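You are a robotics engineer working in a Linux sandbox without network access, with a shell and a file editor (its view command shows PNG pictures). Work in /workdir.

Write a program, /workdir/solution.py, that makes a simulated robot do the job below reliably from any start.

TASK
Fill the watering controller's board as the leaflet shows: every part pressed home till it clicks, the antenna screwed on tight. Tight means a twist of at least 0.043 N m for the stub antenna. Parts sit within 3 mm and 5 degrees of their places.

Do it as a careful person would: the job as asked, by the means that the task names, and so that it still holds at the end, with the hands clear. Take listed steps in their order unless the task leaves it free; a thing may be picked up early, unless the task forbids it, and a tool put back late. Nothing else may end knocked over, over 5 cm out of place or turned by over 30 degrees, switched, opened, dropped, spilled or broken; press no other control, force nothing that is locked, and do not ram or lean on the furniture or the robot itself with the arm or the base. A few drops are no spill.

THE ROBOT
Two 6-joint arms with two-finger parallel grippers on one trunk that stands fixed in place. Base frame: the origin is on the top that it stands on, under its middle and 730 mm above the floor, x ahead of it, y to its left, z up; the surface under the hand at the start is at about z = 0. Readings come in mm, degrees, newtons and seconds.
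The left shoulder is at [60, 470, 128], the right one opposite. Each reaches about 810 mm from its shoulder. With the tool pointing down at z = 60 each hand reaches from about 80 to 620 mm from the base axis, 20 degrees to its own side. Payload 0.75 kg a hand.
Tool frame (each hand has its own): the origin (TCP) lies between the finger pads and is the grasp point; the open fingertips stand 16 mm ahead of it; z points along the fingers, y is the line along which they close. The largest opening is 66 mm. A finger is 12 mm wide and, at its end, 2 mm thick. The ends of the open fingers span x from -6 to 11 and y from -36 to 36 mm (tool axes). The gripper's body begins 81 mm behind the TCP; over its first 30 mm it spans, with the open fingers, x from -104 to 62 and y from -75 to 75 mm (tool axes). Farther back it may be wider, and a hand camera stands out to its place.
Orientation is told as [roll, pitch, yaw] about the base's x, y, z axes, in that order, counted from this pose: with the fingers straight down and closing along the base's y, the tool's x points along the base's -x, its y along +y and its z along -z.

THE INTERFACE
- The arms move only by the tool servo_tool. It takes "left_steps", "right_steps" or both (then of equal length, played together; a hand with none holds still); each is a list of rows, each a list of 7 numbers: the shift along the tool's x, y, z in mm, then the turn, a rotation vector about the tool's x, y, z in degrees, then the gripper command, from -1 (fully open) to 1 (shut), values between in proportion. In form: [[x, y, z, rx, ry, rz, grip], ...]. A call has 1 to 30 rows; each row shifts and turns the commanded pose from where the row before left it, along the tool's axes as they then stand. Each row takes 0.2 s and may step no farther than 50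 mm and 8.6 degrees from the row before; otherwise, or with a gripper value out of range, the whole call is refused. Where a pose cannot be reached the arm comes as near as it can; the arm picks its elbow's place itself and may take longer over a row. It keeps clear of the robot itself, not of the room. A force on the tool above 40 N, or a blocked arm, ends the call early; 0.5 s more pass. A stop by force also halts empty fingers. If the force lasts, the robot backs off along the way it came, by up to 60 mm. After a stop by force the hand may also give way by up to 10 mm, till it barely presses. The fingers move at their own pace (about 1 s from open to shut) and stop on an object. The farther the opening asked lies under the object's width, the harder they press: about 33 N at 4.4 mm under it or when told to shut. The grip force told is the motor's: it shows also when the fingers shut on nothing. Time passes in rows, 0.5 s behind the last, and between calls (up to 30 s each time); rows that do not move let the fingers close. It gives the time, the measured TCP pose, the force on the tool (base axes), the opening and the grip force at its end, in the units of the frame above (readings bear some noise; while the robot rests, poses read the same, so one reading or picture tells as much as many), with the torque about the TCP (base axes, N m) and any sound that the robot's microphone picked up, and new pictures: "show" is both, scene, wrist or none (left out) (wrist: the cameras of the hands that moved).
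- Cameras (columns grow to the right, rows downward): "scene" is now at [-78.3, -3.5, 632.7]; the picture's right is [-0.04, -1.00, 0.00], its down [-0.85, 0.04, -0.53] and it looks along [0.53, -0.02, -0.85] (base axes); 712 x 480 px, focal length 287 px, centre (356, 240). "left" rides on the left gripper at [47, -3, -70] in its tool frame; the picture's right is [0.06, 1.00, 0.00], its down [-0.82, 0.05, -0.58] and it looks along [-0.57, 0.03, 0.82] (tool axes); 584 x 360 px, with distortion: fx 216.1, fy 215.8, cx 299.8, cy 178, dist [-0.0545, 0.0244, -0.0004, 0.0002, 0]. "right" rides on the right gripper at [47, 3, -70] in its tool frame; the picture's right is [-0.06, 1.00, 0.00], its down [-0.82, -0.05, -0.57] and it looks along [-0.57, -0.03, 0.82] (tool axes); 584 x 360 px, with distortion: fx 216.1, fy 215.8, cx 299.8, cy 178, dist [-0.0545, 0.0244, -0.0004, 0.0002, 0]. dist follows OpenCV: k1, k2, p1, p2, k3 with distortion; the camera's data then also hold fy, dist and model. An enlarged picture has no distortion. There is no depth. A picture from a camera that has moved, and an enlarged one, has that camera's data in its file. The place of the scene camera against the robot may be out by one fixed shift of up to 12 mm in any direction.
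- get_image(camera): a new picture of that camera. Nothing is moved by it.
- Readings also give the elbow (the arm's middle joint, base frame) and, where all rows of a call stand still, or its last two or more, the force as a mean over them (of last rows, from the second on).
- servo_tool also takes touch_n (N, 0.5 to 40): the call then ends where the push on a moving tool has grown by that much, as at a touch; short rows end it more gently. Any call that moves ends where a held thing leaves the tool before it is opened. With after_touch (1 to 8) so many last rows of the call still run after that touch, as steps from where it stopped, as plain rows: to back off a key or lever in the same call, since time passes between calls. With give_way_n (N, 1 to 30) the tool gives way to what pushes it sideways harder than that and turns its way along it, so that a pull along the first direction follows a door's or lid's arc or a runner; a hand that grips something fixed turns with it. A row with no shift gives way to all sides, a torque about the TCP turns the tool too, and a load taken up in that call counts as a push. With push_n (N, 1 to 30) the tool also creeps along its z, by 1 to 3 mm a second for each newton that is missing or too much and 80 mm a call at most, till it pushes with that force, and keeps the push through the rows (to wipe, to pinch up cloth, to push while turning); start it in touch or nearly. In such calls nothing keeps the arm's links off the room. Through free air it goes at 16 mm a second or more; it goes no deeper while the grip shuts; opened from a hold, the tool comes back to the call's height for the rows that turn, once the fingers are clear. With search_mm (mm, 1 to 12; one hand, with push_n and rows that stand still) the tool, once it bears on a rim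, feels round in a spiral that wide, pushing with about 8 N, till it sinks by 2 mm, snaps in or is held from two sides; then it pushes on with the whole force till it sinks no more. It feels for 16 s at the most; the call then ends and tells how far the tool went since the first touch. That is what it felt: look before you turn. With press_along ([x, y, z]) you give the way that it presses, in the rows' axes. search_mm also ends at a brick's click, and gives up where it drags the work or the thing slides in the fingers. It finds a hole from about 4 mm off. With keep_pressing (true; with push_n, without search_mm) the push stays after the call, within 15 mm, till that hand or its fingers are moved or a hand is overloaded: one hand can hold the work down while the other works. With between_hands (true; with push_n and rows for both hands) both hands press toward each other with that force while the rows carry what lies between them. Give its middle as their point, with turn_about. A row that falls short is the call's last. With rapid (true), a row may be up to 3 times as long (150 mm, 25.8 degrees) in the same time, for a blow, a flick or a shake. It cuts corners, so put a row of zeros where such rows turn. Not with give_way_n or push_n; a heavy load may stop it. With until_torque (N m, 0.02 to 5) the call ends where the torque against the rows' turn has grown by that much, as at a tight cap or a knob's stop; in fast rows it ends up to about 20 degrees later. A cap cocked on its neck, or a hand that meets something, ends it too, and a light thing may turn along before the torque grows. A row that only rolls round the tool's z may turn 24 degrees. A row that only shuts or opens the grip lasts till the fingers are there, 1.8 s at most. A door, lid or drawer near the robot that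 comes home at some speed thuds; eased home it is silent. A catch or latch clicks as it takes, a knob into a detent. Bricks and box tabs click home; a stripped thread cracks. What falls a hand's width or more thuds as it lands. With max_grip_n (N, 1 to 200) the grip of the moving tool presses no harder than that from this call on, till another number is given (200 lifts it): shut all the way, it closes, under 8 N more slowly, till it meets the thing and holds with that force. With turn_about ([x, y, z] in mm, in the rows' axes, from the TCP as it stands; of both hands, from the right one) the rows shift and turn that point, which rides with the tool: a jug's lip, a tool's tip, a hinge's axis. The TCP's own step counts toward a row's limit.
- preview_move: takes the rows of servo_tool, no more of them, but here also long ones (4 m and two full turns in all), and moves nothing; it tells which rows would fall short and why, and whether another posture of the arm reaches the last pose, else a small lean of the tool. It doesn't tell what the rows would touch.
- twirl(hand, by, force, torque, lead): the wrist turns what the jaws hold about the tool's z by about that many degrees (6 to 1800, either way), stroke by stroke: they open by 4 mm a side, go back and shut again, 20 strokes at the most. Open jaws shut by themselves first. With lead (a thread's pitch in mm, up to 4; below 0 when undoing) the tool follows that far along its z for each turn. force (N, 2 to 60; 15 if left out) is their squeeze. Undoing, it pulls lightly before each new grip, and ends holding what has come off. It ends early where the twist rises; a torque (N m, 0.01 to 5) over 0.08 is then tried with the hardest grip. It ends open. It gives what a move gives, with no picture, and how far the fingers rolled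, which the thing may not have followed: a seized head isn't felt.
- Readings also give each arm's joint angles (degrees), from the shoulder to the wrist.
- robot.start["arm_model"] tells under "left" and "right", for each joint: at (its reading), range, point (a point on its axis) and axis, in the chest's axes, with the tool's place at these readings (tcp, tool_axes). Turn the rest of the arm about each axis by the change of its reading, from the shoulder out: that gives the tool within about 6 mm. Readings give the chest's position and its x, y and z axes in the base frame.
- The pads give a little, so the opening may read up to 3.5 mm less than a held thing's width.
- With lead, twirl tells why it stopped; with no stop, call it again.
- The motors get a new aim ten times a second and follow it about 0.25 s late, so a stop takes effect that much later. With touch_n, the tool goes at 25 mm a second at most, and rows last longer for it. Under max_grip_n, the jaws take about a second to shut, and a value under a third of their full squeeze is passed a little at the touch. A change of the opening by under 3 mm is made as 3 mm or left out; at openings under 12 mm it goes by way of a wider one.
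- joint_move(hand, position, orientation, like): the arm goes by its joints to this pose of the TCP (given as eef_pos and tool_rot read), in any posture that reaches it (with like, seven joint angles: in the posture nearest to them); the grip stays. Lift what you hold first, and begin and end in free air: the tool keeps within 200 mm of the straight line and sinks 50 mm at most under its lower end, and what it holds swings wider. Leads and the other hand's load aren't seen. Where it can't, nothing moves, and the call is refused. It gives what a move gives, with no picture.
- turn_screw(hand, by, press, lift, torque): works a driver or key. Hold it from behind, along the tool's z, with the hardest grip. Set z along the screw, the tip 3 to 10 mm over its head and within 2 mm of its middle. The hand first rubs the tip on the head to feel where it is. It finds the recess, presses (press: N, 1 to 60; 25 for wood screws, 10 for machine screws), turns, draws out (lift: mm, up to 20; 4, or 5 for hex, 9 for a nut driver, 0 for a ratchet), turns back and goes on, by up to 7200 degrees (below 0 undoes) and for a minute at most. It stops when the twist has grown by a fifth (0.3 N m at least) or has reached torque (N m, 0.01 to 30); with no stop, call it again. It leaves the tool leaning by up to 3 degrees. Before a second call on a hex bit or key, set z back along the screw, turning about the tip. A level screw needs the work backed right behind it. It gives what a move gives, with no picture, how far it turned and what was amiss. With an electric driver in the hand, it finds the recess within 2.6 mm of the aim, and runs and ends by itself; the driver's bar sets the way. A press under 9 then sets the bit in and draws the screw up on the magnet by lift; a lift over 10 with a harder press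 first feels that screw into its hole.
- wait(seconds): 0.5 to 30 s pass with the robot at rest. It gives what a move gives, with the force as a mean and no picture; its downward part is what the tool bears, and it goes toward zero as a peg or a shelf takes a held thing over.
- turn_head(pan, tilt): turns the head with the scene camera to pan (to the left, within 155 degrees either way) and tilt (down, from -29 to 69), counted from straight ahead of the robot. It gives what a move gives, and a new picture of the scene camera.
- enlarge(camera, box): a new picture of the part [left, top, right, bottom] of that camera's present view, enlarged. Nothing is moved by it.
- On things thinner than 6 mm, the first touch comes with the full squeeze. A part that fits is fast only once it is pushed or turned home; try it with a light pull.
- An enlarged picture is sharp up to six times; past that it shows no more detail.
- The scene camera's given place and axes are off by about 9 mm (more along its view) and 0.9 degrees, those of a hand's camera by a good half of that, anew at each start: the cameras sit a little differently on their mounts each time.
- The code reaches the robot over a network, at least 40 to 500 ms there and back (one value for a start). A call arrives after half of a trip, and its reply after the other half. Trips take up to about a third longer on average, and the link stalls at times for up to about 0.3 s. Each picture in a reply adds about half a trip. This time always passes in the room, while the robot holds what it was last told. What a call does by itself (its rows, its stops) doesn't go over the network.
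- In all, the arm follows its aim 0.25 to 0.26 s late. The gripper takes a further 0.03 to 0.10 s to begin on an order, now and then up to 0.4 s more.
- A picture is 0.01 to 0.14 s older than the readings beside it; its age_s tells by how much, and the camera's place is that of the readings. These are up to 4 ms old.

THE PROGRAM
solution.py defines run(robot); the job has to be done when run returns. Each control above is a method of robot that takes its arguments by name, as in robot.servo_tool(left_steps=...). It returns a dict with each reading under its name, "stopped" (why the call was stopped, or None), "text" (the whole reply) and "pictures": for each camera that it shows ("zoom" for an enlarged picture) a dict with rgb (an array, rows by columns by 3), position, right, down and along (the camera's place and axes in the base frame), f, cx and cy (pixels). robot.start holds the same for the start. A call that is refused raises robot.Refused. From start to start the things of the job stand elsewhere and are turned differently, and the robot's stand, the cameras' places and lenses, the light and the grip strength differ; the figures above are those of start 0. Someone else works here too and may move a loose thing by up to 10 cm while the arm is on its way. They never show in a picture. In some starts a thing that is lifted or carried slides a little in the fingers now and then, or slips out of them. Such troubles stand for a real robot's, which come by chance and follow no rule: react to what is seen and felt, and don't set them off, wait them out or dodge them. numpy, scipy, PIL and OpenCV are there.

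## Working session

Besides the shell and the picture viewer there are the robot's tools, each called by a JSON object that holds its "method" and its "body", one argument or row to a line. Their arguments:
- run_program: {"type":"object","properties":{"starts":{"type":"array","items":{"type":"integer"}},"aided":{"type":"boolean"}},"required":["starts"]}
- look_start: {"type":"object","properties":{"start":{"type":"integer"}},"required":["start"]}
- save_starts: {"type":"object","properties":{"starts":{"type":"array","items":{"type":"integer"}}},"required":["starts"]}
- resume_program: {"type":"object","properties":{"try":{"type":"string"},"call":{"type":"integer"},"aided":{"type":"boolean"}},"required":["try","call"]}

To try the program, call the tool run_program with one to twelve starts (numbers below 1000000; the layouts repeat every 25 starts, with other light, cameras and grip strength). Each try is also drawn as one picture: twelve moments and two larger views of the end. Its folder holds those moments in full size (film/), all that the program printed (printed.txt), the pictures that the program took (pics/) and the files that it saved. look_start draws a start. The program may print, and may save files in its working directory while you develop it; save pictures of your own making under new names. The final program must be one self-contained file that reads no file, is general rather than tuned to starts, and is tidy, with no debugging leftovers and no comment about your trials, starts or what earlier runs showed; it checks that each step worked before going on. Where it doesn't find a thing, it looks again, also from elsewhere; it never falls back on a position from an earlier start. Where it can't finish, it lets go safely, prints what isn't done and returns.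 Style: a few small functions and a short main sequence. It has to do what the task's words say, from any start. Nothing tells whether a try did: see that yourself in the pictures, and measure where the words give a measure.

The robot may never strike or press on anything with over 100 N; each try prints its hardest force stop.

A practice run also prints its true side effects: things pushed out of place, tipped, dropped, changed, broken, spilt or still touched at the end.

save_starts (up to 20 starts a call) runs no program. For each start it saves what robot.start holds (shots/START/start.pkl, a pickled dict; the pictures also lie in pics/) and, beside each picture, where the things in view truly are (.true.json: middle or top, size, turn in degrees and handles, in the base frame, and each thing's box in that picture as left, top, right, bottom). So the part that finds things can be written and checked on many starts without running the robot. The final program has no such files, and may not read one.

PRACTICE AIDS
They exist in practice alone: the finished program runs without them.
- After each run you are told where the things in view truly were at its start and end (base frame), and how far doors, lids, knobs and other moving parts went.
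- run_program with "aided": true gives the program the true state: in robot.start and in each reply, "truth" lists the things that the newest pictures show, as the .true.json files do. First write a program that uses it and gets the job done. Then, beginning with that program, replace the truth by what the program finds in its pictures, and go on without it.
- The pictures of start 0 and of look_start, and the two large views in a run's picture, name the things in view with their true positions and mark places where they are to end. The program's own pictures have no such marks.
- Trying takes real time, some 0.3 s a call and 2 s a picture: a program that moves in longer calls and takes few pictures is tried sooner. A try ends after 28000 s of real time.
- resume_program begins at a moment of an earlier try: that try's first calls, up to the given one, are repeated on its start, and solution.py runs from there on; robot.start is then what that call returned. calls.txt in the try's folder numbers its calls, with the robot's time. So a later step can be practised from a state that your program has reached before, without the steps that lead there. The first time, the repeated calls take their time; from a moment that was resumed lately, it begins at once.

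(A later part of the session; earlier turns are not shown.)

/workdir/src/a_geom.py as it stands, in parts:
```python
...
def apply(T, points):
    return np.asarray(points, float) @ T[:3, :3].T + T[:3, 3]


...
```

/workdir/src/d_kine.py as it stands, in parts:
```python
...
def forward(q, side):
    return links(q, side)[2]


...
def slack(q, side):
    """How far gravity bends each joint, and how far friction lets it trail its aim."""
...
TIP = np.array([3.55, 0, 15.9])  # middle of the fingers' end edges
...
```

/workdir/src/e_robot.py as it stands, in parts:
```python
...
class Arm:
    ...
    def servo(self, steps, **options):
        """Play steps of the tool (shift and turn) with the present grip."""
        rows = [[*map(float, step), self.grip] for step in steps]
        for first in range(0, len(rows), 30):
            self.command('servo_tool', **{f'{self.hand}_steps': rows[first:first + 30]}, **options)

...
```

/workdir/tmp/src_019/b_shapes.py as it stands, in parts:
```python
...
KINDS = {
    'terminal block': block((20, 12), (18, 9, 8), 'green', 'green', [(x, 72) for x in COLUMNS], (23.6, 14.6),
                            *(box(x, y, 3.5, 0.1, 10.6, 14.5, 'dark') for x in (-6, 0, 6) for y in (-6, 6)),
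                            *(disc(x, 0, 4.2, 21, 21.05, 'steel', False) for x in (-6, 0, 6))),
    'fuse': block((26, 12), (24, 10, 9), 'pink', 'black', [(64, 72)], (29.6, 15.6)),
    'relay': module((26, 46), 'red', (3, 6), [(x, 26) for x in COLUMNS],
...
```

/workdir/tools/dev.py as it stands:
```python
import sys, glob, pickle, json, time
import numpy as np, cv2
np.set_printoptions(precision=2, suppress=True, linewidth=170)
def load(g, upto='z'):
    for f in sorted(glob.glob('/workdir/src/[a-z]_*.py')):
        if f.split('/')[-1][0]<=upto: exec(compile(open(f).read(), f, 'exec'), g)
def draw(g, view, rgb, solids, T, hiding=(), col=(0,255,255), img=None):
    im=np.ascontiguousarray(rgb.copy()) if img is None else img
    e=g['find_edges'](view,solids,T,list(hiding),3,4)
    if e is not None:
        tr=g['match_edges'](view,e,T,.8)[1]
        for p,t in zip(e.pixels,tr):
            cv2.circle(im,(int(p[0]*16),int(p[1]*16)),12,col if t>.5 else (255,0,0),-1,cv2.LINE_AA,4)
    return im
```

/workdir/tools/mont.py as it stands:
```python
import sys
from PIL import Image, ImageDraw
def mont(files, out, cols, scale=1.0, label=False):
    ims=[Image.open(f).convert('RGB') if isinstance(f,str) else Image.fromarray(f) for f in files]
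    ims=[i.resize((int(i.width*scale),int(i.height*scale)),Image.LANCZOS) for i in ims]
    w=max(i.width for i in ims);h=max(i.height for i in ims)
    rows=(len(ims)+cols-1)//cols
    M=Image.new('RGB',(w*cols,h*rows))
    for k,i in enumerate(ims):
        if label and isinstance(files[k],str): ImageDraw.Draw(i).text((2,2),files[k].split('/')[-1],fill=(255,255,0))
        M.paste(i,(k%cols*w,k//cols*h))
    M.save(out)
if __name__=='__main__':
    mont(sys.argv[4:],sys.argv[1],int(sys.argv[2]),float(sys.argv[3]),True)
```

```bash
cd /workdir; cat src/j_work.py src/k_seat.py
```

```text
# ---------------------------------------------------------------- making sure of a part

def go(bench, arm, T):
    """Bring a hand to a pose, the other arm being out of the way."""
    bench.park(keep=arm)
    if (apart(arm.tool, T) < (25, 15)).all():
        return arm.glide(T)
    arm.local = np.eye(4)
    if not np.isfinite(arm.joints(T)).all():
        raise Trouble('the place is out of reach')
    arm.travel(arm.joints(T), bench.terrain(arm.part))


def visit(bench, point, eyes=()):
    """Bring a hand's camera over a point, on another side than those eyes; tells the arm."""
    terrain, options = bench.terrain(), []
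    for arm, turn, lean in itertools.product(bench.arms, range(0, 360, 30), (0, 20, -20, 40, -40)):
        R = rot([0, 0, turn]) @ rot([0, lean, 0]) @ DOWN
        T = pose(point - R[:, 2] * 75, R)
        alike = max([unit((T @ arm.mount)[:3, 3] - point) @ unit(eye - point) for eye in eyes], default=0)
        options.append((arm.strain(T) + hand_cost(terrain, T, 50) + arm.parked + 10 * alike, arm, T))
    cost, arm, T = min(options, key=lambda option: option[0])
    if not np.isfinite(cost):
        raise Trouble('the place cannot be looked at')
    go(bench, arm, T)
    return arm


def find(bench, name):
    """A part of this kind, sought from the head and then, place by place, with a hand's camera."""
    places = [] if bench.lying(name) else bench.survey(name)
    places = [point for point in places if not any(part.covers(point, 10) for part in bench.known)]
    while places and not bench.lying(name):
        near = [point for point in places if norm(point - places[0]) < 45]
        places = [point for point in places if norm(point - near[0]) >= 45]
        with contextlib.suppress(Trouble):
            arm = visit(bench, near[0])
            bench.gather([arm.look(near[0], 300)], arm.camera, near, any_poses, 0.6)
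    if not bench.lying(name):
        bench.mistaken.clear()
        raise Trouble(f'no {name} is to be seen')
    return min(bench.lying(name), key=lambda part: (len(part.failures), not part.lifted, -part.middle[1]))


def twin(kind, T, like):
    """Of the poses in which a part looks as it does at T, the one most like another."""
    twins = [squared(T)] if kind.round else [T @ pose(turn=rot([0, 0, turn])) for turn in kind.turns]
    return min(twins, key=lambda P: apart(P, like)[1])


def sight(bench, arm, part):
    """Fit the part in the hand's picture, and tell whether that can be trusted."""
    kind, camera = part.kind, arm.camera
    view = arm.look(part.middle, 500).around(apply(inv(camera), part.middle), 90)
    ground = apply(part.pose, kind.corners)[:, 2].min()
    beside = moved(bench.fixtures, inv(camera))
    seen = Fit(np.eye(4), merit=-np.inf)
    for poses, odds in (([shifted(part.pose, -ground * UP)], 1.2 if part.lifted else 1.05), (lying_poses(kind), 1),
                        (any_poses(kind), 0.85)):
        if odds >= 1 or seen.score < 0.65:
            again = search(view, camera, kind, part.middle, ground, poses, 14, arm.own_fingers(), beside, 6)
            seen = max(seen, replace(again, merit=again.merit * odds), key=lambda f: f.merit)
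    found = Part(part.name, twin(kind, camera @ seen.pose, part.pose))
    agrees = norm(found.middle - part.middle) < 8 and (kind.round or apart(found.pose, part.pose)[1] < 20)
    drop = drop_to_rest(found, -UP, bench.terrain(parts=False))
    note('sight', part.name, seen.score, seen.merit, 'moved', found.middle - part.middle, apart(found.pose, part.pose)[1], 'tilt', tilt_of(found.pose), 'drop', drop, pic=(view, kind.solids, seen.pose))  #D
    if drop < -13:
        return False
    if seen.score > (0.45 if agrees else 0.55):
        correction = pose(-UP * drop * (abs(drop) < 4))
        part.pose, arm.local = correction @ found.pose, correction @ arm.local
    return seen.score > (0.48 if agrees else 0.65)


def locate(bench, arm, part):
    """Make sure of the part's pose, from other sides if need be. One that isn't there is forgotten."""
    eyes, supposed = [], Part(part.name, part.pose)
    while not sight(bench, arm, part):
        eyes.append(arm.camera[:3, 3])
        if len(eyes) == 3:
            bench.forget(part)
            bench.mistaken.append(supposed)
            raise Trouble(f'the {part.name} is not where it was seen')
        arm = visit(bench, part.middle, eyes)


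def approach(bench, part, goals):
    """Bring a hand up to the part, till a look from there, or from aside, bears the planned move out."""
    planner, part.attempt = Planner(bench.arms, bench.terrain(part), part, goals), None
    for looks in range(6):
        move = planner.first_move(part.attempt, 2 * looks ** 3)
        if move is None:
            if looks:
                return None
            arm = visit(bench, part.middle)
        else:
            arm, ready = move.arm, part.pose @ move.grip.pose @ pose(-STANDOFF * UP)
            if looks and not arm.parked and (apart(arm.tool, ready) < (12, 12)).all():
                return move
            go(bench, arm, ready)
            if looks > 1 and part.attempt == (arm, move.grip):
                return move
            part.attempt = arm, move.grip
        locate(bench, arm, part)
    raise Trouble(f'no steady view of the {part.name}')


# ---------------------------------------------------------------- taking and leaving a part

def look_ahead(arm):
    return arm.look(apply(arm.tool, (0, 0, 35)), 420)


def see_held(arm, view):
    """Follow the part between the fingers. It may slide; a turn is believed only if it fits far better."""
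    kind, hiding, cam_tool = arm.part.kind, arm.own_fingers(), inv(arm.mount)
    axes = [np.eye(3)[1]] + [arm.held[:3, 2]] * kind.swivels

    def fitted(guess, turn, reach=14):
        return fit(view, kind.bulk, guess, reach, doubt(3, turn, cam_tool[:3, 1], 1, 3 if kind.swivels else 1), hiding)

    seen = first = max((fitted(cam_tool @ arm.held, 0.4, reach) for reach in (6, 14)), key=lambda f: f.score)
    if seen.score < 0.62:
        patch = Patch(view, apply(cam_tool @ arm.held, kind.middle), kind.radius + 12)
        patch.hide(hiding)
        tries = [(first.score + 0.14, first)]
        for axis, turn in itertools.product(axes, (0, -7, 7, -14, 14, -22, 22, -32, 32, -42, 42)):
            guess = cam_tool @ pose(TIP, rot(axis * turn)) @ pose(-TIP) @ arm.held
            again = fitted(patch.best_place(kind.solids, guess)[1], 1.5)
            tries.append((again.score * min(again.marks / (first.marks + 1e-6), 1) - 0.003 * abs(turn), again))
        seen = max(tries, key=lambda t: t[0])[1]
    note('held', seen.score, offset(arm.mount @ seen.pose, arm.held), 'gap', arm.reading('finger_gap'), pic=(view, kind.bulk, seen.pose, hiding))  #D
    if seen.score > 0.4:
        found = arm.mount @ seen.pose
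        arm.held = pose(found[:3, 3], turn_onto(arm.held[:3, 2], found[:3, 2]) @ arm.held[:3, :3]) if kind.round else found


def check_room(bench, arm, target):
    """Make sure that the hand, as it now holds the part, can still bring it to this pose."""
    if min(headroom(bench.terrain(arm.part), target @ inv(arm.held), arm.reading('finger_gap'), 2)) < -2.5:
        raise Trouble(f'the {arm.part.name} has turned in the fingers')


def closed_on(arm, width):
    """Whether the opening is that of the fingers' pads pressed onto something so wide."""
    return abs(arm.reading('finger_gap') + 1.3 - width) < 2.2


def take(arm, part, grip):
    """Grip the part and lift it."""
    T = shifted(part.pose @ grip.pose, 0.4 * UP)
    arm.set_gap(grip.width + SLACK)
    arm.glide(T @ pose(-13 * UP))
    for _ in range(3):
        arm.glide(T, 5)
        if norm(arm.miss(T)) < 1.5 and abs(arm.miss(T)[2]) < 0.9:
            break
    note('at part', arm.miss(T))  #D
    if norm(arm.miss(T)) > 3.5:
        raise Trouble(f'something is in the way to the {part.name}')
    held = inv(arm.tool) @ part.pose
    arm.set_gap(0)
    note('gripped', arm.reading('finger_gap'), grip.width, arm.miss(T))  #D
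    if not closed_on(arm, grip.width):
        raise Trouble(f'the fingers did not close well on the {part.name}')
    held[1, 3] = inv(grip.pose)[1, 3]
    arm.part, arm.held, part.lifted = part, held, True
    arm.glide(shifted(arm.tool, STANDOFF * UP), 13)
    see_held(arm, look_ahead(arm))


def open_fingers(arm):
    arm.part = None
    with contextlib.suppress(Trouble):
        arm.relax()
    arm.set_gap(min(arm.reading('finger_gap') + SLACK + 1.3, 66))


def let_go(arm):
    """Open the fingers a little and draw the hand back."""
    open_fingers(arm)
    arm.glide(arm.tool @ pose(-STANDOFF * UP), 13)


def put_down(bench, arm, target):
    """Set the held part down on the bench."""
    go(bench, arm, shifted(target, 30 * UP) @ inv(arm.held))
    see_held(arm, look_ahead(arm))
    check_room(bench, arm, target)
    for height in (17, 8, -0.5):
        arm.glide(shifted(target, height * UP) @ inv(arm.held), 5)
        if offset(arm.tool @ arm.held, target)[2] > max(height, 8) + 4.5:
            raise Trouble(f'something lies where the {arm.part.name} was to go')
    note('put', offset(arm.tool @ arm.held, target), arm.reading('force'))  #D
    arm.part.pose = target
    let_go(arm)


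def put_aside(bench, arm):
    """Set the held part down wherever the hand can do so with the least risk."""
    terrain = bench.terrain(arm.part)

    def cost(place):
        T = place[0] @ inv(arm.held)
        return place[1] + max(arm.strain(T), arm.strain(shifted(T, STANDOFF * UP)), arm.strain(T @ pose(-STANDOFF * UP))) \
            + hand_cost(terrain, T, arm.reading('finger_gap'))

    place = min(resting_places(terrain, arm.part), key=cost)
    if not np.isfinite(cost(place)):
        raise Trouble(f'there is no room to put the {arm.part.name} down')
    put_down(bench, arm, place[0])


def make_room(bench, part):
    """Move the part's nearest neighbour out of the way."""
    others = [other for other in bench.loose if other is not part and other.name != 'antenna']
    other = min(others, key=lambda other: norm(other.middle - part.middle) + 30 * len(other.failures),
                default=None)
    if other and norm(other.middle - part.middle) < 90:
        other.failures.append(None)
        move = approach(bench, other, [place for place, risk in resting_places(bench.terrain(), other) if risk < 1.5])
        if move:
            take(move.arm, other, move.grip)
            put_down(bench, move.arm, move.target)


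# ---------------------------------------------------------------- seating a part

TIGHT = 0.043  # N m
# Where to try a socket, one place after the other, against where it was seen.
PECKS = [(0, 0), (0, 0), (0, 1), (0, -1), (1, 0), (-1, 0)]


def see_seat(bench, arm):
    """Fit the held part and the board in one picture and correct the arm by it; tells whether that worked."""
    view = look_ahead(arm)
    see_held(arm, view)
    hiding = arm.own_fingers() + moved(arm.part.kind.solids, inv(arm.mount) @ arm.held)
    guess = inv(arm.camera) @ bench.board
    seen = fit(view, BOARD + bench.fitted, guess, 14, doubt(3, 1), hiding)
    if seen.score < 0.6:
        seen = max(seen, search_board(view, guess, hiding, 15, bench.fitted), key=lambda f: f.score)
    note('seat', seen.score, seen.marks, offset(arm.camera @ seen.pose, bench.board), pic=(view, BOARD + bench.fitted, seen.pose, hiding))  #D
    if seen.score < 0.5 or apart(arm.camera @ seen.pose, bench.board)[0] > 9:
        return False
    arm.local = bench.board @ inv(arm.camera @ seen.pose) @ arm.local
    return True


def misfit(bench, arm, seat):
    """Where the held part's foot is, against where it will be once it is home."""
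    return apply(inv(bench.board @ seat) @ arm.tool @ arm.held, (0, 0, 0))


def over(bench, arm, seat, at):
    """The hand's pose that has the held part at this offset from its seat."""
    return bench.board @ seat @ pose(at) @ inv(arm.held)


def line_up(bench, arm, seat):
    """Bring the held part close over its socket, by sight."""
    for _ in range(3):
        go(bench, arm, over(bench, arm, seat, (0, 0, 32)))
        if see_seat(bench, arm):
            check_room(bench, arm, bench.board @ seat)
            arm.glide(over(bench, arm, seat, (0, 0, arm.part.kind.depth + 9)), 8)
            if see_seat(bench, arm):
                return
        bench.see_board()
    raise Trouble('the seat is not clear to see')


def wiggle(arm, force):
    """Press down while a sideways force goes round, so that the plug slides off its socket's bevel."""
    down = -(2 * force + 1) * UP
    arm.push(down, *[down + force * rot([0, 0, turn])[0] for turn in range(0, 720, 60)], down)


def enter(bench, arm, seat):
    """Lower the held part into its socket; where it stays on the rim, lift it and try close by."""
    depth = arm.part.kind.depth
    for peck in PECKS:
        for height in (depth + 6, depth + 3.5, depth - 5):
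            arm.glide(over(bench, arm, seat, (*peck, height)), 3)
            note('  step', misfit(bench, arm, seat))  #D
        for force in (2, 3.5):
            if misfit(bench, arm, seat)[2] > depth - 4 and norm(misfit(bench, arm, seat)[:2]) < 2.8:
                wiggle(arm, force)
                note('  wiggled', misfit(bench, arm, seat), arm.reading('force'))  #D
        note('peck', peck, offset(inv(bench.board @ seat) @ arm.tool @ arm.held, np.eye(4)), arm.reading('force'))  #D
        if misfit(bench, arm, seat)[2] <= depth - 4 or arm.rig.latched:
            return
        arm.relax()
        arm.glide(over(bench, arm, seat, (*peck, depth + 9)), 5)
        if not see_seat(bench, arm):
            break
    raise Trouble(f'the {arm.part.name} does not go into its socket')


def press_home(bench, arm, seat):
    """Push straight down, harder step by step, till the part clicks."""
    for force in range(10, 35, 4):
        astray = norm(misfit(bench, arm, seat)[:2]) > 3.5 or misfit(bench, arm, seat)[2] < -2
        if arm.rig.latched or arm.reading('force')[2] > 33 or astray:
            break
        with contextlib.suppress(Trouble):
            arm.push(-force * UP)
        note('push', force, misfit(bench, arm, seat), arm.reading('force'))  #D
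    if not arm.rig.latched:
        raise Trouble(f'the {arm.part.name} did not click')
    note('home', offset(inv(bench.board @ seat) @ arm.tool @ arm.held, np.eye(4)))  #D


def circuit(bench, arm, seat):
    """Postures that take the hand clockwise round the standing antenna, over the wrist's whole range."""
    height = misfit(bench, arm, seat)[2] - 1
    arm.held = pose((TIP[0], 0, arm.held[2, 3]), DOWN)
    ring = [arm.joints(over(bench, arm, seat @ pose(turn=rot(turn * UP)), height * UP)) for turn in range(0, 360, 8)]
    return sorted([q for q in ring if abs(q[5]) < 163], key=lambda q: arm.side * q[5])


def stroke(arm, ring):
    """Take a new grip and turn; tells how far the hand turned and whether the twist stopped it."""
    open_fingers(arm)
    arm.follow([q for q in ring[::-1] if arm.side * (q[5] - arm.q[5]) < 0] + ring[:1])
    arm.follow(ring[:1])
    arm.set_gap(0)
    twisted = False
    if closed_on(arm, np.ptp(SLEEVE.corners[:, 0])):
        try:
            arm.follow(ring[1:], until_torque=1.6 * TIGHT)
        except Trouble as trouble:
            twisted = 'torque grew' in str(trouble) and closed_on(arm, np.ptp(SLEEVE.corners[:, 0]))
    return abs(arm.q[5] - ring[0][5]), twisted


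def screw_on(bench, arm, seat):
    """Turn the antenna down its thread, till the twist stops one stroke and the next one right away."""
    arm.push(-4 * UP)
    ring, total, before = circuit(bench, arm, seat), 0, False
    for _ in range(10):
        with contextlib.suppress(Trouble):
            turned, twisted = stroke(arm, ring)
            note('stroke', turned, twisted, misfit(bench, arm, seat), arm.reading('finger_gap'), arm.reading('ft_torque')[2])  #D
            if before and twisted and turned < 60 and total > 720:
                return
            total, before = total + turned, twisted
    raise Failure('the antenna does not come tight')


def free_hands(bench):
    """Put down what is held, or note where it fell, and draw the hands back."""
    for arm in [arm for arm in bench.arms if arm.part or not arm.parked]:
        with contextlib.suppress(Trouble):
            arm.relax()
        if arm.part and arm.reading('finger_gap') > 0.5:
            arm.glide(shifted(arm.tool, 25 * UP), 8)
            bench.survey()
            put_aside(bench, arm)
            continue
        if arm.part:
            bench.fell_at = arm.tool[:3, 3]
            bench.forget(arm.part)
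        with contextlib.suppress(Trouble):
            let_go(arm)


def advance(bench, part, place):
    """Take the part and seat it at that place, or put it down for a better grip."""
    kind = part.kind
    move = approach(bench, part, [bench.board @ pose((*place, kind.sits), rot([0, 0, turn])) for turn in kind.turns])
    if move is None:
        if all(other.failures for other in bench.lying(part.name)):
            make_room(bench, part)
        raise Trouble(f'there is no way to take the {part.name}')
    arm, seat = move.arm, inv(bench.board) @ move.target
    take(arm, part, move.grip)
    if not move.final:
        return put_down(bench, arm, move.target)
    arm.rig.sounds.clear()
    line_up(bench, arm, seat)
    enter(bench, arm, seat)
    (screw_on if part.name == 'antenna' else press_home)(bench, arm, seat)
    bench.loose.remove(part)
    bench.seated.append(Part(part.name, seat))
    let_go(arm)


def fill(bench, name, place):
    """Get a part of this kind seated at that place of the board, over a few mishaps."""
    before, mishaps, upset = len(bench.seated), 0, False
    for _ in range(20):
        part = None
        try:
            if upset:
                free_hands(bench)
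            upset = False
            if len(bench.seated) == before:
                part = find(bench, name)
                note('=====', name, place, part.middle)  #D
                advance(bench, part, place)
            if len(bench.seated) > before:
                return
        except Trouble as trouble:
            note('TROUBLE', trouble)  #D
            mishaps, upset = mishaps + 1, True
            if part:
                part.failures.append(part.attempt)
            if mishaps == 8:
                raise
    raise Trouble(f'the {name} could not be seated')


def run(robot):
    bench = Bench(Rig(robot))
    jobs = [(name, place) for name, kind in KINDS.items() for place in kind.seats]
    try:
        bench.set_up()
        while jobs:
            fill(bench, *jobs[0])
            jobs.pop(0)
    except (Trouble, Failure) as trouble:
        print(f'Stopped, as {trouble}. Not fitted: {", ".join(name for name, _ in jobs)}.')
        with contextlib.suppress(Trouble):
            free_hands(bench)
    with contextlib.suppress(Trouble):
        bench.park()
```

```bash
cd /workdir; cat exp/debug.py exp/goon.py tools/sub.py tmp/t_lag.py tmp/t_sv2.py tools/replay.py; cat tmp/t_plan2.py
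```

```text
import pickle, time, traceback
np.set_printoptions(precision=1, suppress=True, linewidth=250)
STATE=dict(rig=None,n=0,calls=0,t0=time.time())
def tilt_of(T): return float(np.degrees(np.arccos(np.clip(T[2,2],-1,1))))
def txt(r): return ' | '.join(l for l in r['text'].split('\n') if not l.startswith(('left_','right_','left joints','right joints','left elbow','right elbow','chest','head','time','stops so','truth')))[:500]
def _fmt(a):
    if isinstance(a,(float,np.floating)): return f'{a:.2f}'
    if isinstance(a,(list,tuple)) and len(a) and not isinstance(a[0],str): return str(np.array(a,float))
    return str(a)
def note(*a,pic=None):
    rig=STATE['rig']; tag=''
    if pic is not None:
        STATE['n']+=1; tag=f" #{STATE['n']}"; v=pic[0]; im=np.ascontiguousarray(v.picture['rgb'].copy())
        pickle.dump(dict(pic=dict(v.picture,rgb=cv2.imencode('.png',im)[1]),grey=v.grey,pose=pic[2],tag=a[0],name=STATE.get('name'),cams={h:(x.camera,x.mount,x.reading('finger_gap')) for h,x in STATE.get('arms',{}).items() if not x.parked}),open(f"v{STATE['n']:03d}.pkl",'wb'))
        e=find_edges(v,pic[1],pic[2],list(pic[3]) if len(pic)>3 else [],3,5)
        if e is not None:
            for p,t in zip(e.pixels,match_edges(v,e,pic[2],.8)[1]): cv2.circle(im,(int(p[0]*16),int(p[1]*16)),12,(0,255,255) if t>.5 else (255,0,0),-1,cv2.LINE_AA,4)
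        cv2.putText(im,tag,(3,18),0,.6,(255,255,0),2); cv2.imwrite(f"v{STATE['n']:03d}.jpg",im[...,::-1])
    if a[0]=='=====': STATE['name']=a[1]
    with open('log.txt','a') as f: f.write(f"{STATE['calls']} {rig.readings['time'] if rig else 0:.0f}s "+' '.join(map(_fmt,a))+tag+'\n')
    if a[0]=='TROUBLE' or a[0]=='=====' and not STATE.get('dumped'):
        b=STATE['bench']; STATE['dumped']=1
        pickle.dump(dict(board=b.board,mat=b.mat,holder=b.holder and b.holder.pose,loose=[(p.name,p.pose) for p in b.loose],seated=[(p.name,p.pose) for p in b.seated],arms=[(x.base,x.zero,x.local,x.mount) for x in b.arms]),open(f"bench_{STATE['calls']}.pkl",'wb'))
    if a[0]=='TROUBLE': STATE.setdefault('troubles',[]).append(f"{STATE['calls']}:{STATE.get('name','')[:5]}:{str(a[1])[:60]}")
_call=Rig.call
def _spy(self,name,**k):
    STATE['rig']=self; r=_call(self,name,**k); STATE['calls']+=1
    t=txt(r) if name in('servo_tool','joint_move') else ''
    if r['stopped'] or 'heard' in t or 'short' in t: note('  reply',name,t)
    return r
Rig.call=_spy
_binit=Bench.__init__
def _bi(self,rig): _binit(self,rig); STATE['arms']={a.hand:a for a in self.arms}; STATE['bench']=self
Bench.__init__=_bi
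_follow=Arm.follow
def _fl(self,path,**o):
    q0,a0=self.q,self.aim; _follow(self,path,**o)
    if self.aim is not None: STATE.setdefault('servo',[]).append((STATE['calls'],self.side,q0,a0,np.array(path),self.aim,self.trail.copy(),self.q,self.part is not None))
Arm.follow=_fl
_run=run
def run(robot):
    try: _run(robot)
    except Exception: note('CRASH',traceback.format_exc()); print(traceback.format_exc()[-600:])
    pickle.dump(STATE.get('servo'),open('servo.pkl','wb'))
    print('seated',len(STATE['bench'].seated),'real',round(time.time()-STATE['t0']),STATE.get('troubles',[])[:8])
_fill=fill
def fill(bench,name,place):
    try: _fill(bench,name,place)
    except Trouble as t:
        note('GAVE UP',name,t); STATE['gave']=STATE.get('gave',0)+1; print('gave up',name)
        if STATE['gave']>2: raise
        free_hands(bench)
def sub(f,a,b,n=1):
    f=f if '/' in f else [x for x in __import__('glob').glob(f'/workdir/src/{f}_*.py')][0]
    s=open(f).read(); assert a in s,(f,a); open(f,'w').write(s.replace(a,b) if n==0 else s.replace(a,b,n))
import sys; sys.path.insert(0,'/workdir/tools')
from replay import *
np.set_printoptions(precision=1,suppress=True,linewidth=200)
S=pickle.load(open(f'runs/{sys.argv[1]}/servo.pkl','rb'))
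for c,side,q0,a0,path,aim,trail,q,held in S:
    if int(sys.argv[2])<=c<=int(sys.argv[3]):
        sag,band=slack(q,side); lag=aim-(q-sag+band*trail)
        print(c,side,len(path),'q',q,'lag',lag,'mm',apply(forward(q+lag,side),TIP)-apply(forward(q,side),TIP),'range',path.min(0).round(),path.max(0).round() if len(path)>8 else '')
exec(open('/workdir/tools/replay.py').read())
for run in sys.argv[1:]:
    LOG.clear(); t=time.time(); b=bench_of(run,'knob')
    old=undump(sorted(glob.glob(f'runs/{run}/bench_*.pkl'),key=lambda f:int(f.split('_')[-1][:-4]))[0])
    diff=[]
    for p in b.loose:
        o=min([o for o in old.loose if o.name==p.name],key=lambda o:norm(o.middle-p.middle),default=None)
        if o is None or norm(o.middle-p.middle)>3 or apart(twin(p.kind,o.pose,p.pose),p.pose)[1]>10 and not p.kind.round: diff.append((p.name[:5],p.middle.round().tolist(),round(tilt_of(p.pose)),o and o.middle.round().tolist(),o and round(tilt_of(o.pose))))
    print(run,len(b.loose),b.missing,round(time.time()-t),'low',[(l[1][:4],round(float(l[4]),2),round(l[5])) for l in LOG if l[0]=='found' and l[4]<.66],'diff',diff,flush=True)
import sys,os,re; sys.path.insert(0,'/workdir/tools')
from dev import *
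from mont import mont
load(globals(),'k')
LOG=[]
def note(*a,pic=None): LOG.append(a)
def tilt_of(T): return float(np.degrees(np.arccos(np.clip(T[2,2],-1,1))))
def pic(f):
    j=json.load(open(f)); j['rgb']=np.ascontiguousarray(cv2.imread(f.replace('.json','.png'))[...,::-1]); return j
class FakeArm(Arm):
    def __init__(s,hand): s.hand,s.side=hand,SIDES[hand]; s.base,s.zero,s.local,s.parked=np.eye(4),np.zeros(6),np.eye(4),True; s.part=s.held=None; s.mount=pose((47,0,-70),np.array([[0,1,0],[-.82,0,-.572],[-.572,0,.82]]).T)
class FakeRig:
    def __init__(s,run):
        fs=[f for f in sorted(glob.glob(f'/workdir/runs/{run}/pics/*.json'),key=lambda f:int(f.split('/')[-1].split('_')[0]))][:90]
        js=[json.load(open(f)) for f in fs]; keep=[(f,j) for f,j in zip(fs,js) if j['position'][2]>500]
        s.greys={'scene':bench_grey(pic(keep[0][0])['rgb'])}
        n=7 if int(run[:3])<23 else 10
        k=next(i for i in range(len(keep)) if all('zoom' in f for f,_ in keep[i:i+n]))
        s.q=[f for f,_ in keep[k-1:k+n]]
        if n==7: s.q=s.q[:5]+s.q[2:]
    def call(s,name,**k): return dict(pictures=dict(scene=pic(s.q.pop(0))))
    def zoom(s,*a): return View(pic(s.q.pop(0)),s.greys['scene'])
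def bench_of(run,name='terminal block'):
    b=object.__new__(Bench); b.rig=FakeRig(run); b.arms=[FakeArm(h) for h in SIDES]
    b.camera=b.board=b.mat=b.fell_at=b.holder=None; b.loose,b.seated,b.mistaken=[],[],[]
    for h,x in re.findall(r'calibrated (\w+) \[(.*?)\]',open(f'/workdir/runs/{run}/log.txt').read()):
        x=np.array(x.split(),float); a=b.arms[h=='right']; a.base,a.zero=pose(x[:3]),x[3:9]
    b.survey(name); return b
def dump(b): return dict(board=b.board,mat=b.mat,holder=b.holder and b.holder.pose,loose=[(p.name,p.pose) for p in b.loose],seated=[(p.name,p.pose) for p in b.seated],arms=[(a.base,a.zero,a.local,a.mount) for a in b.arms])
def undump(f):
    d=pickle.load(open(f,'rb')); b=object.__new__(Bench); b.arms=[FakeArm(h) for h in SIDES]; b.mistaken=[]; b.fell_at=None
    b.board,b.mat=d['board'],d['mat']; b.holder=None if d['holder'] is None else Part('holder',d['holder'])
    b.loose,b.seated=[Part(*p) for p in d['loose']],[Part(*p) for p in d['seated']]
    for a,x in zip(b.arms,d['arms']): a.base,a.zero,a.local,a.mount=x
    return b
def getv(f):
    d=pickle.load(open(f,'rb')); return d,View(dict(d['pic'],rgb=cv2.imdecode(d['pic']['rgb'],1)),d['grey'])
exec(open('/workdir/tools/replay.py').read())
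def bench_from(run): return undump(f'tmp/bench_{run}.pkl')
def play(b,tag):
    out=[]; t=time.time()
    for name,kind in KINDS.items():
        for place in kind.seats:
            goals=[b.board@pose((*place,kind.sits),rot([0,0,a])) for a in kind.turns]
            for part in sorted([p for p in b.loose if p.name==name],key=lambda p:-p.middle[1]):
                s=''; p0=part.middle
                try:
                    for _ in range(5):
                        LOG.clear(); m=Planner(b.arms,b.terrain(part),part,goals).first_move(lambda a,g:0,False); s+=f'{m.arm.hand[0]}{LOG[-1][-1]:.0f}'
                        if m.final: break
                        part.pose=m.target
                    if len(s)>3 or float(s[1:])>6: out.append(f'{name[:4]}:{s}')
                    break
                except AttributeError: out.append(f'{name[:4]}FAIL{s}{p0[:2].round()}')
            b.loose.remove(part); b.seated.append(Part(name,pose((*place,kind.sits))))
    print(tag,round(time.time()-t),'s',' '.join(out),flush=True)
if __name__=='__main__':
    for run in sys.argv[1:]: play(bench_from(run),run)
```

```bash
cd /workdir; export OMP_NUM_THREADS=1; cat > tmp/t_lag2.py <<'E'
import sys; sys.path.insert(0,'/workdir/tools')
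from replay import *
np.set_printoptions(precision=1,suppress=True,linewidth=200)
rows=[]
for f in sorted(glob.glob('runs/02[34]_*/servo.pkl')):
    for c,side,q0,a0,path,aim,trail,q,held in pickle.load(open(f,'rb')):
        sag,band=slack(q,side); lag=aim-(q-sag+band*trail)
        mm=norm(apply(forward(q+lag,side),TIP)-apply(forward(q,side),TIP))
        miss=norm(apply(forward(path[-1],side),TIP)-apply(forward(q,side),TIP))
        rows.append((f.split('/')[1],c,len(path),abs(lag).max(),mm,miss,abs(q-path[-1]).max()))
import collections
long=[r for r in rows if r[2]>=8]
for name,R in (('all',rows),('long',long)):
    A=np.array([r[3:] for r in R]); print(name,len(R)); print(np.percentile(A,[50,90,99,99.7],axis=0))
for r in rows:
    if r[4]>9 or r[3]>2.2 or r[5]>7: print(r[0][4:],r[1],r[2],np.array(r[3:]),end='; ')
E
python tmp/t_lag2.py | cut -c1-5000
```

```text
all 4685
[[ 0.4  1.9  1.6  0.3]
 [ 0.8  4.2  4.   0.7]
 [ 3.4 27.4 15.   2.7]
 [ 3.8 29.6 24.5  3.2]]
long 1197
[[ 0.4  2.   2.   0.4]
 [ 0.8  4.   4.   0.8]
 [ 3.1 13.6 13.4  2.8]
 [ 3.4 29.3 27.2  3.3]]
start57 1030 25 [ 1.1 10.7 10.7  1.1]; start57 1031 1 [0.9 9.5 3.  0.4]; start57 1038 42 [ 0.9 11.2 11.2  0.9]; start57 1039 1 [1.  9.7 2.7 0.4]; start57 1046 37 [ 0.9 10.3 10.3  0.9]; start57 1047 1 [0.8 9.1 2.6 0.3]; start57 1052 3 [0.8 8.4 8.2 0.7]; start57 1053 1 [1.  9.6 4.3 0.5]; start60 256 5 [ 2.9 18.8 14.4  2.5]; start60 262 5 [ 3.5 18.7 14.1  2.9]; start60 268 5 [ 3.1 19.4 14.5  2.5]; start60 274 5 [ 2.2 19.9 15.   1.6]; start60 280 4 [ 3.1 17.1 13.4  2.3]; start60 288 5 [ 3.4 16.5 12.5  2.7]; start60 363 4 [ 2.1 25.4 25.4  2.2]; start60 366 4 [ 2.1 23.9 23.9  2.1]; start60 373 3 [ 1.4 12.8 10.5  1.2]; start60 374 1 [ 1.2 11.1  2.3  0.2]; start60 893 22 [ 1.1 12.1 12.1  1.1]; start60 894 1 [ 1.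  11.1  4.   0.4]; start60 899 3 [ 0.9 10.2  9.4  0.9]; start60 900 1 [ 0.9 10.6  3.7  0.4]; start65 635 17 [ 1. 12. 12.  1.]; start65 636 1 [ 1.2 11.9  4.7  0.5]; start65 641 3 [ 1.  12.  11.7  0.9]; start65 642 1 [ 1.2 13.6  5.3  0.5]; start83 656 18 [1.  9.8 9.9 1. ]; start83 657 1 [ 1.  10.1  3.9  0.4]; start83 662 3 [0.9 8.2 8.1 0.8]; start87 175 4 [0.7 8.7 7.3 0.5]; start87 183 3 [0.9 7.8 7.4 0.9]; start87 191 3 [1.4 8.2 7.9 1.2]; start87 199 4 [ 0.9 12.   9.8  0.9]; start87 207 5 [ 1.  13.8 11.1  0.8]; start88 266 9 [ 1.5 13.1 13.4  1.5]; start88 553 17 [1.  8.7 8.8 1.1]; start88 559 3 [0.8 8.4 8.4 0.8]; start88 560 1 [1.  9.9 4.6 0.5]; start50 696 17 [1.1 9.9 9.9 1.1]; start50 702 3 [1.1 9.2 9.1 1.1]; start57 570 17 [ 0.8 10.3 10.2  0.8]; start57 571 1 [ 0.7 10.   3.4  0.3]; start57 576 3 [0.7 8.1 8.  0.7]; start57 577 1 [1.  9.8 4.9 0.6]; start59 150 19 [ 2.2 15.9 15.9  2.2]; start59 152 1 [ 3.  24.6 18.5  2.2]; start59 154 1 [ 3.8 31.5 20.2  2.4]; start59 156 2 [ 4.3 40.9 32.9  3.4]; start59 157 8 [ 3.9 30.1 10.8  1.6]; start59 158 3 [ 3.8 29.4 10.1  1.4]; start59 159 3 [ 3.6 27.9  8.7  1.1]; start59 163 3 [ 3.3 27.5 22.4  2.7]; start59 164 5 [ 3.7 27.7 26.7  3.5]; start59 166 5 [ 3.7 26.7 26.1  3.6]; start59 168 5 [ 3.9 28.9 28.4  3.9]; start59 170 3 [ 3.8 30.5 24.4  3. ]; start59 171 7 [ 3.8 29.3 12.8  1.8]; start59 172 3 [ 3.6 27.4  9.2  1.3]; start59 173 2 [ 3.7 26.1  8.6  1.3]; start59 177 3 [ 3.  27.4 21.8  2.2]; start59 178 5 [ 3.6 27.5 26.9  3.5]; start59 180 5 [ 3.8 28.4 27.8  3.7]; start59 182 5 [ 3.4 25.9 25.2  3.3]; start59 184 3 [ 3.8 30.7 24.   2.9]; start59 185 7 [ 3.9 30.2 13.4  1.9]; start59 186 3 [ 3.8 29.8 11.2  1.4]; start59 187 3 [ 3.9 29.1  9.7  1.4]; start59 191 3 [ 3.3 27.2 21.5  2.6]; start59 193 34 [ 3.3 29.6 29.5  3.4]; start59 195 4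 [ 3.6 29.1 23.   2.9]; start59 197 2 [ 3.4 27.5 15.   1.8]; start59 199 2 [ 3.4 28.9 22.9  2.7]; start59 200 7 [ 3.4 29.6 14.2  1.6]; start59 201 3 [ 3.4 28.8 10.   1.2]; start59 202 2 [ 3.3 27.8  9.2  1.1]; start59 206 3 [ 3.4 27.9 24.9  3. ]; start59 207 16 [ 3.6 30.1 30.   3.6]; start59 209 4 [ 3.4 28.3 22.4  2.7]; start59 211 2 [ 3.2 29.  15.   1.5]; start59 213 2 [ 3.4 28.2 21.8  2.7]; start59 214 7 [ 3.5 31.  15.7  1.7]; start59 215 4 [ 3.3 30.1 10.1  1. ]; start59 216 2 [ 3.2 29.8 10.   1. ]; start59 220 3 [ 3.  26.8 23.7  2.7]; start59 221 20 [ 3.1 26.3 26.1  3.1]; start59 223 4 [ 3.1 25.5 21.5  2.7]; start59 225 2 [ 3.1 24.3 13.2  1.7]; start59 227 2 [ 3.4 29.1 23.9  2.8]; start59 228 8 [ 3.5 29.1 13.3  1.6]; start59 229 3 [ 3.5 28.9 10.5  1.3]; start59 230 3 [ 3.3 27.6  8.5  1.1]; start59 234 3 [ 3.5 27.1 24.4  3.1]; start59 235 16 [ 3.3 28.7 28.7  3.3]; start59 237 4 [ 3.7 29.2 24.3  3.1]; start59 239 2 [ 3.5 28.4 16.4  2. ]; start59 241 2 [ 3.4 30.4 24.5  2.7]; start59 242 8 [ 3.2 29.2 12.2  1.3]; start59 243 3 [ 3.2 29.6 10.4  1.1]; start59 244 2 [ 3.2 28.   8.8  1.1]; start59 248 3 [ 2.9 27.2 24.3  2.5]; start59 249 27 [ 3.4 30.1 30.1  3.4]; start59 251 4 [ 2.9 26.7 21.6  2.4]; start59 253 2 [ 3.3 29.9 16.1  1.7]; start59 255 2 [ 1.8 19.4 16.8  1.5]; start59 256 6 [ 2.5 23.9 13.5  1.5]; start59 257 3 [ 3.1 28.4 13.2  1.5]; start59 258 3 [ 3.2 28.4 10.3  1.2]; start59 262 3 [ 1.8 16.3 15.2  1.7]; start59 263 23 [ 3.  14.2 14.1  2.9]; start59 265 1 [ 3.  14.4 11.3  2.4]; start59 268 2 [ 3.2 17.2 16.3  3. ]; start59 269 4 [ 3.4 15.   9.1  2.4]; start59 270 2 [ 3.2 15.5  7.8  1.7]; start59 271 2 [ 2.9 15.4  6.2  1.2]; start59 275 3 [ 2.7 13.2 11.2  2.3]; start59 277 31 [ 3.3 13.6 13.5  3.3]; start59 279 1 [ 3.1 13.5 10.8  2.4]; start59 282 2 [ 3.2 15.3 14.6  3.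 ]; start59 283 4 [ 3.3 15.8 11.   2.3]; start59 284 3 [ 3.3 15.9  6.8  1.4]; start59 285 2 [ 3.3 15.9  6.   1.3]; start59 289 3 [ 3.1 12.  10.1  2.7]; start59 291 31 [ 2.8 12.  11.9  2.8]; start59 294 2 [ 2.8 15.  14.5  2.7]; start59 295 4 [ 3.2 16.9 11.6  2.2]; start59 296 3 [ 3.1 17.3  7.4  1.4]; start59 297 2 [ 3.2 16.9  6.   1.2]; start59 301 3 [ 2.7 14.  12.1  2.3]; start59 303 31 [ 3.2 13.3 13.2  3.2]; start59 305 1 [ 3.6 14.2 11.8  3. ]; start59 308 2 [ 3.3 15.9 15.   3.1]; start59 309 4 [ 3.2 17.1 12.2  2.2]; start59 310 3 [ 3.7 17.2  7.4  1.8]; start59 311 2 [ 3.5 15.8  5.8  1.3]; start59 315 3 [ 3.  14.2 12.3  2.6]; start59 317 31 [ 2.8 13.5 13.5  2.8]; start59 320 
```

```bash
cd /workdir; export OMP_NUM_THREADS=1; cat > tmp/t_merit.py <<'E'
import sys; sys.path.insert(0,'/workdir/tools')
from replay import *
D={}
for f in sorted(glob.glob('runs/02[0-4]_*/log.txt')):
    for m in re.finditer(r'found ([a-z ]+) \[(.*?)\] (\S+) (\S+) (\S+)',open(f).read()):
        D.setdefault(m[1],[]).append((float(m[5])/max(300,KINDS[m[1]].radius**2),float(m[4]),f.split('/')[1][1:].replace('_start',':'),m[2].split()[:2]))
for k,v in D.items():
    v.sort(); print(k,round(KINDS[k].radius**2),len(v),'med',round(np.median([x[0] for x in v]),2),[(round(a,2),b,c) for a,b,c,d in v[:6]])
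E
python tmp/t_merit.py; cat tmp/t_beh.py
```

```text
relay 684 124 med 2.09 [(np.float64(0.29), 0.5, '20:58'), (np.float64(0.78), 0.66, '23:83'), (np.float64(0.88), 0.78, '20:63'), (np.float64(0.95), 0.81, '23:88'), (np.float64(1.49), 0.81, '24:68'), (np.float64(1.71), 0.81, '20:63')]
display 855 32 med 1.83 [(np.float64(1.58), 0.85, '24:50'), (np.float64(1.65), 0.81, '24:59'), (np.float64(1.66), 0.82, '20:52'), (np.float64(1.7), 0.8, '20:53'), (np.float64(1.71), 0.89, '23:65'), (np.float64(1.72), 0.92, '24:68')]
main controller 1153 33 med 1.22 [(np.float64(1.09), 0.76, '22:5'), (np.float64(1.11), 0.79, '23:60'), (np.float64(1.12), 0.77, '23:83'), (np.float64(1.13), 0.79, '22:30'), (np.float64(1.14), 0.78, '23:65'), (np.float64(1.14), 0.79, '21:55')]
power module 570 31 med 2.05 [(np.float64(1.87), 0.81, '23:65'), (np.float64(1.88), 0.78, '24:68'), (np.float64(1.93), 0.83, '23:87'), (np.float64(1.94), 0.81, '20:58'), (np.float64(1.95), 0.82, '24:70'), (np.float64(1.97), 0.84, '24:87')]
clock board 504 31 med 1.91 [(np.float64(0.69), 0.57, '24:60'), (np.float64(0.72), 0.56, '23:60'), (np.float64(1.19), 0.75, '24:72'), (np.float64(1.77), 0.79, '22:5'), (np.float64(1.79), 0.81, '23:83'), (np.float64(1.82), 0.83, '24:59')]
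alarm 356 31 med 2.53 [(np.float64(1.61), 0.84, '22:5'), (np.float64(1.68), 0.85, '21:55'), (np.float64(1.68), 0.85, '20:55'), (np.float64(1.76), 0.85, '22:80'), (np.float64(1.81), 0.86, '22:30'), (np.float64(2.14), 0.88, '24:67')]
fuse 306 39 med 2.47 [(np.float64(0.36), 0.51, '20:58'), (np.float64(0.4), 0.56, '20:58'), (np.float64(0.5), 0.57, '20:58'), (np.float64(0.51), 0.56, '20:58'), (np.float64(0.56), 0.58, '20:58'), (np.float64(0.75), 0.64, '20:58')]
terminal block 237 127 med 1.95 [(1.66, 0.69, '23:60'), (1.67, 0.81, '20:52'), (1.68, 0.72, '22:5'), (1.74, 0.68, '23:83'), (1.75, 0.72, '21:55'), (1.75, 0.72, '20:55')]
holder 1976 31 med 0.94 [(np.float64(0.75), 0.81, '24:60'), (np.float64(0.81), 0.83, '23:60'), (np.float64(0.87), 0.77, '24:70'), (np.float64(0.89), 0.78, '24:68'), (np.float64(0.91), 0.82, '20:55'), (np.float64(0.91), 0.82, '21:55')]
wireless board 717 35 med 1.51 [(np.float64(0.32), 0.87, '24:70'), (np.float64(0.35), 0.86, '24:70'), (np.float64(0.38), 0.6, '24:70'), (np.float64(0.46), 0.63, '24:70'), (np.float64(0.5), 0.6, '24:70'), (np.float64(0.81), 0.64, '24:50')]
soil board 389 32 med 1.55 [(np.float64(1.18), 0.77, '24:57'), (np.float64(1.19), 0.74, '23:57'), (np.float64(1.2), 0.82, '23:60'), (np.float64(1.23), 0.78, '24:68'), (np.float64(1.29), 0.87, '24:60'), (np.float64(1.34), 0.72, '22:5')]
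knob 148 65 med 0.76 [(0.54, 0.53, '24:70'), (0.55, 0.54, '20:58'), (0.56, 0.62, '24:87'), (0.56, 0.61, '23:87'), (0.6, 0.65, '20:52'), (0.6, 0.68, '24:70')]
exec(open('/workdir/tools/replay.py').read())
ims=[]
for run in sys.argv[1:]:
    b=object.__new__(Bench); b.rig=FakeRig(run); b.arms=[FakeArm(h) for h in SIDES]
    b.camera=b.board=b.mat=b.fell_at=b.holder=None; b.loose,b.seated,b.mistaken=[],[],[]
    scene=pic(b.rig.q[0]); views,places=b.overlook(); v=View(scene,b.rig.greys['scene']); im=cv2.resize(scene['rgb'],None,fx=1.1,fy=1.1)
    for p in places:
        x,y=(v.pixels(apply(inv(b.camera),p))*1.1).astype(int); cv2.circle(im,(int(x),int(y)),3,(255,0,0) if apply(inv(b.mat),p)[1]>170 else (0,255,255),-1)
    for u in range(-500,501,100):
        x,y=(v.pixels(apply(inv(b.camera)@b.mat,(u,160,0)))*1.1).astype(int); cv2.putText(im,str(u//100),(int(x)-4,int(y)+10),0,.35,(0,0,0),1)
    ims.append(im[:500])
cv2.imwrite('tmp/m.png',np.vstack([np.hstack(ims[i:i+2]) for i in range(0,len(ims),2)])[...,::-1])
```

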